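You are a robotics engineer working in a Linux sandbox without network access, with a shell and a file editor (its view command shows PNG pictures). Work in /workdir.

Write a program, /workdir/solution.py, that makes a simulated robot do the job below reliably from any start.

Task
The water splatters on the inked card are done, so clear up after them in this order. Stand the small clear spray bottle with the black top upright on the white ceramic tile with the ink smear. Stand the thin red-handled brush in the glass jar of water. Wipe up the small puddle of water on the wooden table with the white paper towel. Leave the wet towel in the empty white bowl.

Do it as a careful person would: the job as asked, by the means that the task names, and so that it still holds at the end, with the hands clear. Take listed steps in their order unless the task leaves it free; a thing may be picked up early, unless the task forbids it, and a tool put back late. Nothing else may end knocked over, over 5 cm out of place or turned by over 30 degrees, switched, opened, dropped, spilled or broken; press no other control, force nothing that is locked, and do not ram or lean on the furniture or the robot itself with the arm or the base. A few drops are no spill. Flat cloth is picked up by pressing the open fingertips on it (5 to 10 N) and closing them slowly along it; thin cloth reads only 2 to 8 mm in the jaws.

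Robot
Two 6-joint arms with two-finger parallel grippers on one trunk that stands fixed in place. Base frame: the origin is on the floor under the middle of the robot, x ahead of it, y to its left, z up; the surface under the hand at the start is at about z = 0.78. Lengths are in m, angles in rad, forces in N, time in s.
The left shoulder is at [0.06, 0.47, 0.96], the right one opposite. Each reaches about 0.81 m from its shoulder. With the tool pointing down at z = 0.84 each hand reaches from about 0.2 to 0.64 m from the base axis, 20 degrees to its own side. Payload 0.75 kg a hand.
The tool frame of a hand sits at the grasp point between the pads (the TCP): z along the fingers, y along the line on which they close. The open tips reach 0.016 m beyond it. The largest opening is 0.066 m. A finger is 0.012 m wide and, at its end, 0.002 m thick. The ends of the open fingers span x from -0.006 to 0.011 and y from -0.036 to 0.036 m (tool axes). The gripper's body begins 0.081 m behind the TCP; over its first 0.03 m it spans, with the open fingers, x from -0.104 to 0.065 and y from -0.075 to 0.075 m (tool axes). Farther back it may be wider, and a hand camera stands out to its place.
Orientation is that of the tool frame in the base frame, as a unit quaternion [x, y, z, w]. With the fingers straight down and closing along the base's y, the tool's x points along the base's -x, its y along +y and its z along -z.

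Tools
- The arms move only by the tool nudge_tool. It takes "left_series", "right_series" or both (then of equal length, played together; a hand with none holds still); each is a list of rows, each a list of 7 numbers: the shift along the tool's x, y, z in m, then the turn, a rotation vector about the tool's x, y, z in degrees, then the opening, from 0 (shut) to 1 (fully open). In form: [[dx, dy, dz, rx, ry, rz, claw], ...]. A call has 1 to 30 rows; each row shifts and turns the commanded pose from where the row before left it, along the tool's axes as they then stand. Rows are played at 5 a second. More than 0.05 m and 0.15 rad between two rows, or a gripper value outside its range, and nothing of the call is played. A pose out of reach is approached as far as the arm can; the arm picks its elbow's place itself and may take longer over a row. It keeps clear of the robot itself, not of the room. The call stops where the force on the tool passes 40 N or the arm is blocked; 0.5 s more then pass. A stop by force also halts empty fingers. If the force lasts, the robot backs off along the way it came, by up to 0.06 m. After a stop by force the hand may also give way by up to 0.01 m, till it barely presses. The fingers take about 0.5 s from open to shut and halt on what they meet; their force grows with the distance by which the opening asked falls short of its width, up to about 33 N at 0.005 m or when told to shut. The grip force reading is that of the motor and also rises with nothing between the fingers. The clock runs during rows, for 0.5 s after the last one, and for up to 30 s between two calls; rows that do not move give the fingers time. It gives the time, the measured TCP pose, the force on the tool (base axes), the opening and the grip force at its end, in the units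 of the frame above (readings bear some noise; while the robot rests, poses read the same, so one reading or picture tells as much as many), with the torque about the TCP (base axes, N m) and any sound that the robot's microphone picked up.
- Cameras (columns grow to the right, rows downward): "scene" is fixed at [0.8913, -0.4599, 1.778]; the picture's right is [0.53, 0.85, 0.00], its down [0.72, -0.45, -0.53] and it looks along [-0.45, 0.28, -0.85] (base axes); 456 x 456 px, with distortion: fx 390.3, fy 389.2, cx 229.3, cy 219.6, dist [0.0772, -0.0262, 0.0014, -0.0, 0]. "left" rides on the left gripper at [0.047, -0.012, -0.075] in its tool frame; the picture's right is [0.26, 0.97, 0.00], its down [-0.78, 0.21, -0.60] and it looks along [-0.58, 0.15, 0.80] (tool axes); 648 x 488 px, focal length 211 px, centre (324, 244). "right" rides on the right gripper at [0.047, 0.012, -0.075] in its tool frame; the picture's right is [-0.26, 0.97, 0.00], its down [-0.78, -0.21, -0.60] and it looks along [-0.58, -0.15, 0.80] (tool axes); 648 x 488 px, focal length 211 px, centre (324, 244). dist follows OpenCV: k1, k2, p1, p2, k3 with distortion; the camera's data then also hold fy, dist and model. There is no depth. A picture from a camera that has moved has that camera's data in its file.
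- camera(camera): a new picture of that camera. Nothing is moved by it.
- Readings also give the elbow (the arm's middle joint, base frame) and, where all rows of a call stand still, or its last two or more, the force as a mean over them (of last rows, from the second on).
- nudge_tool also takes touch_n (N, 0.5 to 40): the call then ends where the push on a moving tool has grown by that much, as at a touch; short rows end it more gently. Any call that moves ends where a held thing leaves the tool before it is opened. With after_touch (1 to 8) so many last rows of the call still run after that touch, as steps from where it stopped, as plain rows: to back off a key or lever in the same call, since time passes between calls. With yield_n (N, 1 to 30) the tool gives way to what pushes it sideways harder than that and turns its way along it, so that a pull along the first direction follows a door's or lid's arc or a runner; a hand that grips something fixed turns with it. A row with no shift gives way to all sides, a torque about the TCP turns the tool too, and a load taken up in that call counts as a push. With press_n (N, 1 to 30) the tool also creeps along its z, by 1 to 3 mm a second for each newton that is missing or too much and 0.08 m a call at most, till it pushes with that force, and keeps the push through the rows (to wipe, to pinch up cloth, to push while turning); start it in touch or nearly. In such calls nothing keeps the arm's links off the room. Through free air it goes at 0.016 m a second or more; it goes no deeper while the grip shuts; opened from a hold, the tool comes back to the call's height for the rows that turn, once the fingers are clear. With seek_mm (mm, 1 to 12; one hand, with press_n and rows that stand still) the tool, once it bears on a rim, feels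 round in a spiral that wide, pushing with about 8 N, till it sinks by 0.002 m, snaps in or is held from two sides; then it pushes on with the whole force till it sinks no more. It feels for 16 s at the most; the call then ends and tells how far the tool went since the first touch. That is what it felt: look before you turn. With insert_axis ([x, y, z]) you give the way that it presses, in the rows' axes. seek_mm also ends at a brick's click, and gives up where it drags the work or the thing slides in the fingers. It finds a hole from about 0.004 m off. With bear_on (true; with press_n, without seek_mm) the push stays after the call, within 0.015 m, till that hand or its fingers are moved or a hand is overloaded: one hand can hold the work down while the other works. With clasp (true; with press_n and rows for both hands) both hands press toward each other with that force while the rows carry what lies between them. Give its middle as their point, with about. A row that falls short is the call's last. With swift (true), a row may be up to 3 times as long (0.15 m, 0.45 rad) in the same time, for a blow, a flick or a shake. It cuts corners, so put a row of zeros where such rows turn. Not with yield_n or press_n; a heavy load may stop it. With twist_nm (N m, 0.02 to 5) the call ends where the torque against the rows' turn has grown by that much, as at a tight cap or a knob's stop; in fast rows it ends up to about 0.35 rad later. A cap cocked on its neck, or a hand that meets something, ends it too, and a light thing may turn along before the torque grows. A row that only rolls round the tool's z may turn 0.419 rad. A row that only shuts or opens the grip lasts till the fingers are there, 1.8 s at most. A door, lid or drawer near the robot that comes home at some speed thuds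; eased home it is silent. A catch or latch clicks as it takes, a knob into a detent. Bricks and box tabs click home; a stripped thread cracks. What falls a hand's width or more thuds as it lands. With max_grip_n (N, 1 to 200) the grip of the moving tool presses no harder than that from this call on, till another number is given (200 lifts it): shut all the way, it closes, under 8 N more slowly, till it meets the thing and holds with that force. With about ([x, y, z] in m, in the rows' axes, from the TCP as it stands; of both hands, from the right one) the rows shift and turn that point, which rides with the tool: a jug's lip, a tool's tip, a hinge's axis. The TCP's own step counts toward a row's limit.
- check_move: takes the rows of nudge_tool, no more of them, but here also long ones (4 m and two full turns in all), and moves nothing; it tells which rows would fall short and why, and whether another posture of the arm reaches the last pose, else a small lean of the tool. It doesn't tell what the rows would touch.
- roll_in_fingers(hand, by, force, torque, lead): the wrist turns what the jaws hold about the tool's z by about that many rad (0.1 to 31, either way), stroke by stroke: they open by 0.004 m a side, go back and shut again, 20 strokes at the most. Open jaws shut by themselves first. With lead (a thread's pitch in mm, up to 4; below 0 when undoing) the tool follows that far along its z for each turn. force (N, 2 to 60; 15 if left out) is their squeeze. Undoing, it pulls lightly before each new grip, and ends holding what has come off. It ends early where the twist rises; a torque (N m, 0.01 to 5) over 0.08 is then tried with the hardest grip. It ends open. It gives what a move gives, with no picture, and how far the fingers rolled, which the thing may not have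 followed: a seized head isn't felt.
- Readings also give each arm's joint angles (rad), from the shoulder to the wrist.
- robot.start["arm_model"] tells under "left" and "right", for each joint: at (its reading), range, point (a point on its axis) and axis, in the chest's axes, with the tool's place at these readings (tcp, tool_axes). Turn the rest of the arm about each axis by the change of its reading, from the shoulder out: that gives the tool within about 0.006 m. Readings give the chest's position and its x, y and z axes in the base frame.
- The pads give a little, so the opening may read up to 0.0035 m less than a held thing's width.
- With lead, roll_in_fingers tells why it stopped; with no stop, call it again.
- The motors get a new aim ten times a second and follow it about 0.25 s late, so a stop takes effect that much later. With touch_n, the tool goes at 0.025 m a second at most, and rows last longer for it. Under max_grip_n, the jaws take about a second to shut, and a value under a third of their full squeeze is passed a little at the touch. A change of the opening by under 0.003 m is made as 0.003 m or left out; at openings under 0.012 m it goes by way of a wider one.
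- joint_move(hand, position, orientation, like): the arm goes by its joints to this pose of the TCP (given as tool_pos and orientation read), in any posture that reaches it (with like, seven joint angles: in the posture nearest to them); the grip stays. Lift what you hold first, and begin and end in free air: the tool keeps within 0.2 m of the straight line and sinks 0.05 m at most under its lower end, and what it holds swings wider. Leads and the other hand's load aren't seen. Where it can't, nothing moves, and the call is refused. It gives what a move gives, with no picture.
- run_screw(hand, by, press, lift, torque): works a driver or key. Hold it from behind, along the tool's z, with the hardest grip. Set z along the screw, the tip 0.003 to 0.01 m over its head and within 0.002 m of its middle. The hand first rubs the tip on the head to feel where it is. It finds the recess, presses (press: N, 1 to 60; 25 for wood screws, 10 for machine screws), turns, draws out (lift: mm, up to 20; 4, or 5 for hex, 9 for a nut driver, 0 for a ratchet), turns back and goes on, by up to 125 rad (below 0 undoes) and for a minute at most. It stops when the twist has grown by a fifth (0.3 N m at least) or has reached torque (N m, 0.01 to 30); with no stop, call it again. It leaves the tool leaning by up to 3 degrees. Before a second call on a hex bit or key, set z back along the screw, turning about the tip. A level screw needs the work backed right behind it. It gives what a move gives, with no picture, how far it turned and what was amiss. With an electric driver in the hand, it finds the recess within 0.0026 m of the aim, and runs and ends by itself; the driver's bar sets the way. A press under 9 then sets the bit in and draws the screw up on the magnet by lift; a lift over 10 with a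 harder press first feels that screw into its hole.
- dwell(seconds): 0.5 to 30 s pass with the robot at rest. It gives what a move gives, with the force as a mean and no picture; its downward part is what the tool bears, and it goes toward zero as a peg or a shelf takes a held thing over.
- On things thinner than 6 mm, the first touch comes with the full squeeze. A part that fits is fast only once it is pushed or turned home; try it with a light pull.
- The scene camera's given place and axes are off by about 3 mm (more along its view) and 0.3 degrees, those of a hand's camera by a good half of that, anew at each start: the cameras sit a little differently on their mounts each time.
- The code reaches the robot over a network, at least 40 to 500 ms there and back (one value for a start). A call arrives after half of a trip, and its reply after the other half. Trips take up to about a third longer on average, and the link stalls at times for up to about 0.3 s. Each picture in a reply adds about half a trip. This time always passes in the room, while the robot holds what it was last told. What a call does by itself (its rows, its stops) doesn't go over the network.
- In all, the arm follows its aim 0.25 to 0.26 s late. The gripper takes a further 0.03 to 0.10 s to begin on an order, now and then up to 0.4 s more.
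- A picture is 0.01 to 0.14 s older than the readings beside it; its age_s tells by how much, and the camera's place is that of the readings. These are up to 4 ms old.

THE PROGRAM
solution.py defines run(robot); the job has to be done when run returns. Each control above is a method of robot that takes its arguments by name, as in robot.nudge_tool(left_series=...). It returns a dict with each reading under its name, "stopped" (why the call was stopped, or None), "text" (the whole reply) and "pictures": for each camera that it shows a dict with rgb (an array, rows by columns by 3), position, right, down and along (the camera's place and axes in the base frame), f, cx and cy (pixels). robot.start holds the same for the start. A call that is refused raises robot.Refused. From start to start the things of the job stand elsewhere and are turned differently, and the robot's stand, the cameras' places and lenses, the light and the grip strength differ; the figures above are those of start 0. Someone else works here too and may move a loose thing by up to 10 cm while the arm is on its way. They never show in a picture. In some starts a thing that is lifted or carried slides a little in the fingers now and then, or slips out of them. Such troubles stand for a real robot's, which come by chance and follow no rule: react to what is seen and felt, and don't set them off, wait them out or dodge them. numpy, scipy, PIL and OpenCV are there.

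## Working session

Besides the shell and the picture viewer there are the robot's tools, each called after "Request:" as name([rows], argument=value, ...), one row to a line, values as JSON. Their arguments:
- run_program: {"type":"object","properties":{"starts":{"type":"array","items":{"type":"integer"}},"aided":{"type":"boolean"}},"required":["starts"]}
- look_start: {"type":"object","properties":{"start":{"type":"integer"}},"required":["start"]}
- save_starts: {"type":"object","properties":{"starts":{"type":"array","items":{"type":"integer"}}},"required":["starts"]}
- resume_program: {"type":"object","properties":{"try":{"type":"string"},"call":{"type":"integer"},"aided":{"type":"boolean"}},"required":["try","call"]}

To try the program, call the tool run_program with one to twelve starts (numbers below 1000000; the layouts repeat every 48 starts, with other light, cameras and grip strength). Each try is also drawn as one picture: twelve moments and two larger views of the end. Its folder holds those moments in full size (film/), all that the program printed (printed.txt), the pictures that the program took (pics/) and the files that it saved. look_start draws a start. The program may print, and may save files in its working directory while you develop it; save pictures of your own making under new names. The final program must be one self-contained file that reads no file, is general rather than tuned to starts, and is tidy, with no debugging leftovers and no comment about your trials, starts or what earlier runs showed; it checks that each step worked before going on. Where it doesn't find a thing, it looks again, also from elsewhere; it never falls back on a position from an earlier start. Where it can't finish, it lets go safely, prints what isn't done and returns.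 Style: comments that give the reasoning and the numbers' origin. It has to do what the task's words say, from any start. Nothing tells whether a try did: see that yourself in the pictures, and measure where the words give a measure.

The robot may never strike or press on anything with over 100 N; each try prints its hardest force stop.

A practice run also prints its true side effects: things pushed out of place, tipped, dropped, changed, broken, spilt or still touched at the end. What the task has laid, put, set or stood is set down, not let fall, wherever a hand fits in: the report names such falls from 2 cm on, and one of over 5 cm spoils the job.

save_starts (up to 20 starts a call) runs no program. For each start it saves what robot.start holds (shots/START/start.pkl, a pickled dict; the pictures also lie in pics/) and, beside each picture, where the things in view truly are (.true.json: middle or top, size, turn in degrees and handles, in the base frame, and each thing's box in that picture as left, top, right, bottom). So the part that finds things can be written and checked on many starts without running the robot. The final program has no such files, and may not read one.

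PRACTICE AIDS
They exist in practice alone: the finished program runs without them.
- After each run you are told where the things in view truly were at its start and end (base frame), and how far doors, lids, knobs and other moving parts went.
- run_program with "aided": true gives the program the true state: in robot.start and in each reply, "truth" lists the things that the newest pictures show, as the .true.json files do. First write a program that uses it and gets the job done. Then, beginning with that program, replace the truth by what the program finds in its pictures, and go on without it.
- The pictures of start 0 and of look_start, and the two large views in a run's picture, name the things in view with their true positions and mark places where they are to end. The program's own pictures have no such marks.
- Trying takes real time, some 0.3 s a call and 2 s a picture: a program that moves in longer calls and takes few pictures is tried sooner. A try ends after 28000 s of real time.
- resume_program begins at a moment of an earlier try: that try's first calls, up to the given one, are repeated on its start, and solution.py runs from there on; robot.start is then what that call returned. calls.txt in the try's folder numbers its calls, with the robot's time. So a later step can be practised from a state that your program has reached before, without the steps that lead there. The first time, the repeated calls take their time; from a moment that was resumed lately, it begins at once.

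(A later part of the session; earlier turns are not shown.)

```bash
    inside, sight = ring_mean(view, wet, 0, 0.022, 0)
    outside = ring_mean(view, wet, 0.04, 0.06, 0)[0]
    strange = ring_mean(view, ramp(np.abs(view.shades["wet"]), 0.25, 0.5), 0.04, 0.06, 0)[0]
    solid = ring_mean(view, ramp(view.shades["light"], -0.2, -0.35), 0, 0.022, 0)[0]
    return (inside - outside) / 0.35 * ramp(strange + solid, 0.5, 0.1), sight


PLACE_SCORES = {"jar": jar_score, "bowl": bowl_score, "tile": tile_score, "puddle": puddle_score}


def place_map(views, name):
    """The mean score over the views, and their number, for each cell. Views flatter than 30 degrees fade out."""
    scores, sights = np.moveaxis([PLACE_SCORES[name](view) for view in views], 1, 0)
    sights = sights * [ramp(unit(view.place - GRID)[..., 2], 0.25, 0.5) for view in views]
    return (scores * sights).sum(0) / np.maximum(sights.sum(0), 0.7), sights.sum(0)


def peak(scores):
    return Place(GRID[np.unravel_index(np.argmax(scores), scores.shape)], scores.max())


# ---------------------------------------------------------------------------------------------------------------------
# Finding what has no fixed shape: the towel and the water

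Sheet = namedtuple("Sheet", "centre score mask")  # the score is its area


def chart(views, shade, height=0.0):
    """A shade seen from above (NaN where nothing sees). The least of all views is taken, which does away with glare."""
    points = GRID + UP * height
    return np.fmin.reduce([np.where((view.sample(view.free, points) > 0.99) & (unit(view.place - points)[..., 2] > 0.4),
                                    view.sample(view.shades[shade], points), np.nan) for view in views])


def largest_sheet(mask):
    """The largest patch that is not larger than the open towel (0.2 by 0.14 m) with a quarter to spare."""
    labels, count = ndimage.label(grow(shrink(mask, 5), 5))  # the opening removes the mat's white lines
    patches = [ndimage.binary_fill_holes(labels == label) for label in range(1, count + 1)]
    patches = [patch for patch in patches if patch.sum() * CELL ** 2 < 0.036]
    if not patches:
        return Sheet(None, 0.0, None)
    mask = max(patches, key=np.sum)
    return Sheet(GRID[mask].mean(0), mask.sum() * CELL ** 2, mask)


def find_creases(view, bowl):
    """White paper in a white bowl shows only by its folds; on the empty floor the light changes far more gently."""
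    points = GRID + UP * BOWL_HEIGHT / 2
    slope = np.hypot(*np.gradient(view.sample(blur(view.shades["light"], 1), points)))
    floor = shrink(view.sample(view.open, points) > 0.99, 7) & (apart(GRID, bowl) < 0.055)
    return largest_sheet(grow((slope > 0.07) & floor, 7))


def find_water(view, wood):
    """The wet cells among those of bare wood, and the cells that this view can judge.

    The boards differ in colour as much as wet and dry do, so each cell is compared with its neighbours along the grain.
    """
    pale, light = (view.sample(view.shades[shade], GRID) for shade in ("pale", "light"))
    paper = grow(shrink(blur(pale, 1) > 0.55, 5), 15)  # with its shadow
    bare = wood & shrink(view.sample(view.free, GRID) > 0.99, 5) & ~paper
    bare &= bare.sum(1, keepdims=True) > 50  # twice the puddle's width, so that a row's median is dry

    def excess(image, window):
        result = np.zeros_like(image)
        for row in np.flatnonzero(bare.any(1)):
            values = image[row, bare[row]]
            result[row, bare[row]] = values - ndimage.median_filter(values, window, mode="nearest")
        return blur(result, 1)

    # Water is greyer than the wood but not brighter. A window of 18 cm shows a puddle, taken at half its contrast;
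    # one of 6 cm follows the wood more closely and so shows fainter, small rests.
    broad, small = (excess(pale, window) - 2 * np.maximum(excess(light, window), 0) for window in (71, 25))
    return bare & ((broad > 0.11) | (small > 0.06)), bare


E
cat > p3_arm.py <<'E'
# ---------------------------------------------------------------------------------------------------------------------
# The arms

# A hull round one finger, in tool axes from the face of its pad.
FINGER = np.array([[0.012, 0, 0.017], [-0.007, 0, 0.017], [-0.016, 0, -0.04], [-0.016, 0, -0.085],
                   [0.022, 0.003, -0.02], [0.028, 0.025, -0.037], [0.028, 0.05, -0.06], [0, 0.05, -0.085]])
# The two edges of the fingertips. The front one is the lower when the lean is above 0.
TIP_FRONT, TIP_BACK = np.array([0.011, 0, 0.016]), np.array([-0.006, 0, 0.016])


def fingers(opening):
    return [(FINGER + [0, opening / 2, 0]) * [1, side, 1] for side in (1, -1)]


def hand_points(opening):
    """Points on the outside of the hand, in tool axes."""
    half = np.array(box((-0.015, 0.018), [opening / 2 + 0.015], [-0.01])  # fingers
                    + box((-0.025, 0, 0.028), [opening / 2 + 0.03], (-0.035, -0.055))  # their roots
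                    + box((-0.03, 0, 0.03), (0.015, 0.045, 0.077), (-0.072, -0.095))  # their rail
                    + box([0.067], [0.022], (-0.068, -0.088))  # camera
                    + box((-0.11, -0.085, -0.06), [0.026], (-0.095, -0.135))  # the body's long side
                    + box((-0.04, 0.04), [0.035], (-0.15, -0.19, -0.23)))  # wrist
    return np.vstack([half, half * [1, -1, 1]])


def wrist(tcp, axes):
    return tcp - WRIST * axes[:, 2]


class Arm:
    """One arm, moved to poses (TCP, tool axes) of the scene camera's frame in spite of its faulty readings."""

    JOINTS = [0, 1, 3, 4, 5, 6]  # the third of the seven readings belongs to no joint and stays 0
    # How large the faults may be. Together they make up the 2 to 6 degrees and few millimetres of the description.
    FAULT_SIZES = np.r_[np.array([1.5, 1.5, 1.5, 4, 3, 3]) * DEG,  # offsets of the joints
                        [1.5 * DEG] * 3,  # give of shoulder, elbow and wrist under gravity, per m of lever
                        [0.012, 0.012, 0.004],  # shift of the scene camera's frame: 3 mm and 0.3 degrees at 1.2 m
                        [0.002] * 3]  # seat of the hand camera

    def __init__(self, robot, side):
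        self.robot, self.side = robot, side
        model, chest = robot.start["arm_model"][side], np.array(robot.start["chest position"])
        self.zero, self.limits, hinges, pins = (np.array(model[key])[self.JOINTS]
                                                for key in ("at", "range", "axis", "point"))
        self.hinges, self.pins = unit(hinges), pins + chest
        self.shoulder = self.pins[1]
        self.zero_tcp = np.array(model["tcp"]) + chest
        self.zero_axes = Rotation.from_matrix(np.transpose(model["tool_axes"])).as_matrix()
        self.faults = np.zeros(15)
        self.fixes = []  # where the camera was seen to be, at which joint readings
        self.claw = 1.0
        self.drag = np.array([0, 0.3, 0, 0, 0, 0])  # which way friction holds each joint back, from -1 to 1
        self.read(robot.start)
        view = View(robot.start["pictures"][side])
        axes = Rotation.from_quat(robot.start[side + "_orientation"]).as_matrix()
        self.mount = axes.T @ (view.place - robot.start[side + "_tool_pos"]), axes.T @ view.axes
        self.wood = view.wood

    def read(self, reply):
        self.joints = np.array(reply[self.side + "_joint angles"])[self.JOINTS]
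        self.opening = reply[self.side + "_opening"]
        self.elbow = np.array(reply[self.side + "_elbow"])

    # Where the arm is

    def nominal(self, joints):
        """TCP, tool axes and Jacobian as the robot itself reckons them."""
        axes, shift, hinges, pins = np.eye(3), np.zeros(3), [], []
        for hinge, pin, rotation in zip(self.hinges, self.pins, turn(self.hinges * (joints - self.zero)[:, None])):
            hinges.append(axes @ hinge)
            pins.append(axes @ pin + shift)
            axes, shift = axes @ rotation, shift + axes @ (pin - rotation @ pin)
        tcp = axes @ self.zero_tcp + shift
        return tcp, axes @ self.zero_axes, np.hstack([np.cross(hinges, tcp - np.array(pins)), hinges]).T

    def actual(self, joints, faults=None):
        """The same with the faults put in."""
        faults = self.faults if faults is None else faults
        lever = self.nominal(joints)[2][2]
        give = np.array([0, faults[6], faults[7], faults[8], faults[8], 0])
        tcp, axes, jacobian = self.nominal(joints + faults[:6] - give * lever)
        return tcp + faults[9:12], axes, jacobian

    def pose(self):
        return self.actual(self.joints)[:2]

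    def bodies(self):
        """Hulls round hand, fingers, upper arm and forearm (6 cm thick), to mask them out of other cameras' views."""
        tcp, axes = self.pose()
        link = np.array(box(*[(-0.03, 0.03)] * 3))
        hand = hand_points(self.opening)
        return ([tcp + part @ axes.T for part in [hand[hand[:, 2] < -0.06]] + fingers(self.opening)]
                + [np.vstack([self.elbow + link, end + link]) for end in (self.shoulder, wrist(tcp, axes))])

    def lens(self, joints, faults):
        tcp, axes, _ = self.actual(joints, faults)
        return tcp + axes @ (self.mount[0] + faults[12:]), axes @ self.mount[1]

    def look(self, reply=None):
        """A view of the hand's camera, without the fingers."""
        view = View((reply or self.robot.camera(camera=self.side))["pictures"][self.side], self.wood)
        view.place, view.axes = self.mount
        view = view.without(fingers(self.opening))
        view.joints = self.joints
        view.place, view.axes = self.lens(self.joints, self.faults)
        return view

    def calibrate(self, views, scene):
        """Learn the faults from these views and correct their poses. The first time, the doubt narrows in rounds."""
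        earlier = self.fixes
        for shift, spin in [(0.004, 1.0)] if earlier else [(0.02, 6.0), (0.008, 2.0), (0.004, 1.0)]:
            self.fixes = list(earlier)
            for view in views:
                change, spread, match = align(view, scene, np.diag([shift] * 3 + [spin * DEG] * 3) ** 2)
                if match > 0.45:  # pictures that are not in register hardly correlate
                    seen = view.moved(change)
                    # The fit knows nothing of play in the joints or of things' thickness, so it is trusted less.
                    noise = 4 * spread + np.diag([0.0015] * 3 + [0.4 * DEG] * 3) ** 2
                    self.fixes.append((view.joints, seen.place, seen.axes, np.linalg.inv(noise)))
            self.refit()
            for view in views:
                view.place, view.axes = self.lens(view.joints, self.faults)

    def refit(self):
        """Least squares over all fixes; those that disagree count less and less (six errors square to 6 on average)."""
        for tolerance in (1e4, 100, 20, 10, 10):
            information = np.diag(self.FAULT_SIZES ** -2)
            pull = -information @ self.faults
            for joints, place, axes, weight in self.fixes:
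                poses = [self.lens(joints, self.faults + nudge) for nudge in np.eye(16, 15) * 1e-4]
                misses = np.array([np.r_[place - p, turn_of(axes @ a.T)] for p, a in poses])
                miss, slope = misses[15], (misses[15] - misses[:15]) / 1e-4
                weight = weight / (1 + miss @ weight @ miss / tolerance)
                information, pull = information + slope @ weight @ slope.T, pull + slope @ weight @ miss
            self.faults = self.faults + np.linalg.solve(information, pull)

    # What it can reach

    def solve(self, tcp, axes, joints):
        """Joint readings for a pose, by damped Newton steps from the given ones; None if there are none."""
        for _ in range(25):
            now, now_axes, jacobian = self.actual(joints)
            miss = np.r_[tcp - now, turn_of(axes @ now_axes.T)]
            if np.abs(miss).max() < 3e-4:
                return joints
            step = jacobian.T @ np.linalg.solve(jacobian @ jacobian.T + 1e-4 * np.eye(6), miss)
            joints = np.clip(joints + step * min(1, 0.5 / np.abs(step).max()), *self.limits.T)
        return None

    def bearing(self, point):
        return heading_of(point - self.shoulder)

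    def span(self, tcp, axes):
        return np.linalg.norm(wrist(tcp, axes) - self.shoulder)

    def posture(self, tcp, axes):
        """Joint readings for a pose, always with the elbow up and the wrist bent down, so that no move flips them."""
        joints = np.array([self.bearing(wrist(tcp, axes)) * self.hinges[0, 2], 0.3, 1.5, 0, 1.0, 0])
        rest = self.actual(joints)[1].T @ axes
        roll = np.arctan2(rest[1, 0] - rest[0, 1], rest[0, 0] + rest[1, 1])
        joints[5] = roll * np.sign(self.hinges[5] @ self.zero_axes[:, 2])
        return self.solve(tcp, axes, np.clip(joints, *self.limits.T))

    def strain(self, tcp, axes):
        """A cost for poses near the arm's limits and singular postures: 0 is at ease, 1 begins to be awkward."""
        joints = self.posture(tcp, axes) if self.span(tcp, axes) < 0.63 else None  # upper arm plus forearm
        if joints is None:
            return np.inf
        room = np.minimum(joints - self.limits[:, 0], self.limits[:, 1] - joints).min()
        excess = [(1.1 - joints[2]) / 0.2,  # a straightening elbow, at which the joints' friction ...
                  (0.85 - joints[2]) / 0.05,  # ... soon reads as a force near the 40 N that stops a call
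                  (joints[2] - 2.3) / 0.15,  # a folded elbow
                  (0.4 - joints[4]) / 0.15,  # a straight wrist
                  (abs(joints[3]) - 1.2) / 0.4,  # a twisted forearm
                  (0.3 - room) / 0.1,  # any joint near its end
                  (0.2 - apart(wrist(tcp, axes), self.shoulder)) / 0.04]  # the wrist near the arm's own base
        return (np.maximum(excess, 0) ** 2).sum()

    # Moving

    def command(self, joints):
        """The pose to ask for so that the soft joints come to rest at these readings.

        The numbers are the joints' lag behind their command in degrees, as their own readings give it. The shoulder
        bears the arm, so its friction and its sag grow with the lever.
        """
        lever = abs(self.nominal(joints)[2][2, 1])
        friction = np.array([0.25, 0.5 + 1.3 * lever, 0.5, 0.3, 0.35, 0.2])
        sag = np.array([0, 2.4 * lever - 0.5, 0, 0, 0, 0])
        return self.nominal(joints + (self.drag * friction - sag) * DEG)[:2]

    def play(self, rows, **options):
        """Play rows, 30 to a call. Any stop (force, a blocked arm, a lost load) is trouble."""
        for first in range(0, len(rows), 30):
            series = {self.side + "_series": np.array(rows[first:first + 30]).tolist()}
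            reply = self.robot.nudge_tool(**series, **options)
            self.read(reply)
            if reply["stopped"]:
                raise Trouble(reply["stopped"])

    def move(self, tcp, axes=None, step=0.025, claw=None):
        """Take the TCP straight to a pose, by step a row, while the wrist turns the way that its joints allow."""
        here, here_axes = self.pose()
        axes = here_axes if axes is None else axes
        begin, end = self.joints, self.posture(tcp, axes)
        if end is None:
            raise Trouble("a pose is out of reach")
        self.claw = self.claw if claw is None else claw
        count = int(max(np.linalg.norm(tcp - here) / step, np.abs(end - begin).max() / 0.12,
                        np.linalg.norm(turn_of(here_axes.T @ axes)) / 0.11)) + 1
        rows, before, (last, last_axes) = [], begin, self.command(begin)
        for part in np.arange(1, count + 1) / count:
            between = begin + part * (end - begin)
            joints = self.solve(here + part * (tcp - here), self.actual(between)[1], between)
            joints = between if joints is None else joints
            self.drag = np.clip(self.drag + (joints - before) / (0.2 * DEG), -1, 1)  # friction reverses with the joint
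            point, point_axes = self.command(joints)
            shift, spin = point - last, turn_of(last_axes.T @ point_axes)
            parts = int(max(np.linalg.norm(shift) / 0.045, np.linalg.norm(spin) / 0.14)) + 1  # within a row's limits
            rows += [np.r_[(last_axes @ turn(spin * i / parts)).T @ shift / parts, spin / parts / DEG, self.claw]
                     for i in range(parts)]
            before, last, last_axes = joints, point, point_axes
        self.play(rows)

    def settle(self, tcp, axes, step):
        """Move, and correct what friction leaves over, down to 3 mm."""
        for _ in range(3):
            self.move(tcp, axes, step)
            if np.linalg.norm(tcp - self.pose()[0]) < 0.003:
                break

    def jaws(self, claw, rows, press=None, **options):
        """Bring the jaws to claw in the course of so many rows, pressing straight down meanwhile if asked to."""
        if press:
            options.update(press_n=press, insert_axis=(-self.pose()[1][2]).tolist())
        begin = claw if claw == self.claw else np.clip(self.opening / FULL_OPENING, 0, 1)
        # Under 12 mm the gripper makes small changes by way of a wider opening, which would let go.
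        values = [value for value in np.linspace(begin, claw, rows + 1)[1:-1] if value * FULL_OPENING > 0.012]
        self.claw = claw
        self.play([np.r_[np.zeros(6), value] for value in values + [claw, claw]], **options)

    def touch_down(self, force):
        """Creep down until the hand sinks no more. Friction drowns the force reading, so the height has to tell."""
        for index in range(12):  # a free hand sinks 2 mm a call or more
            height = self.pose()[0][2]
            self.jaws(self.claw, 4, press=force)
            if index and self.pose()[0][2] > height - 0.0007:  # the first call may only take up the friction
                return
        raise Trouble("the hand meets nothing to rest on")


E
```

```text
(no output)
```

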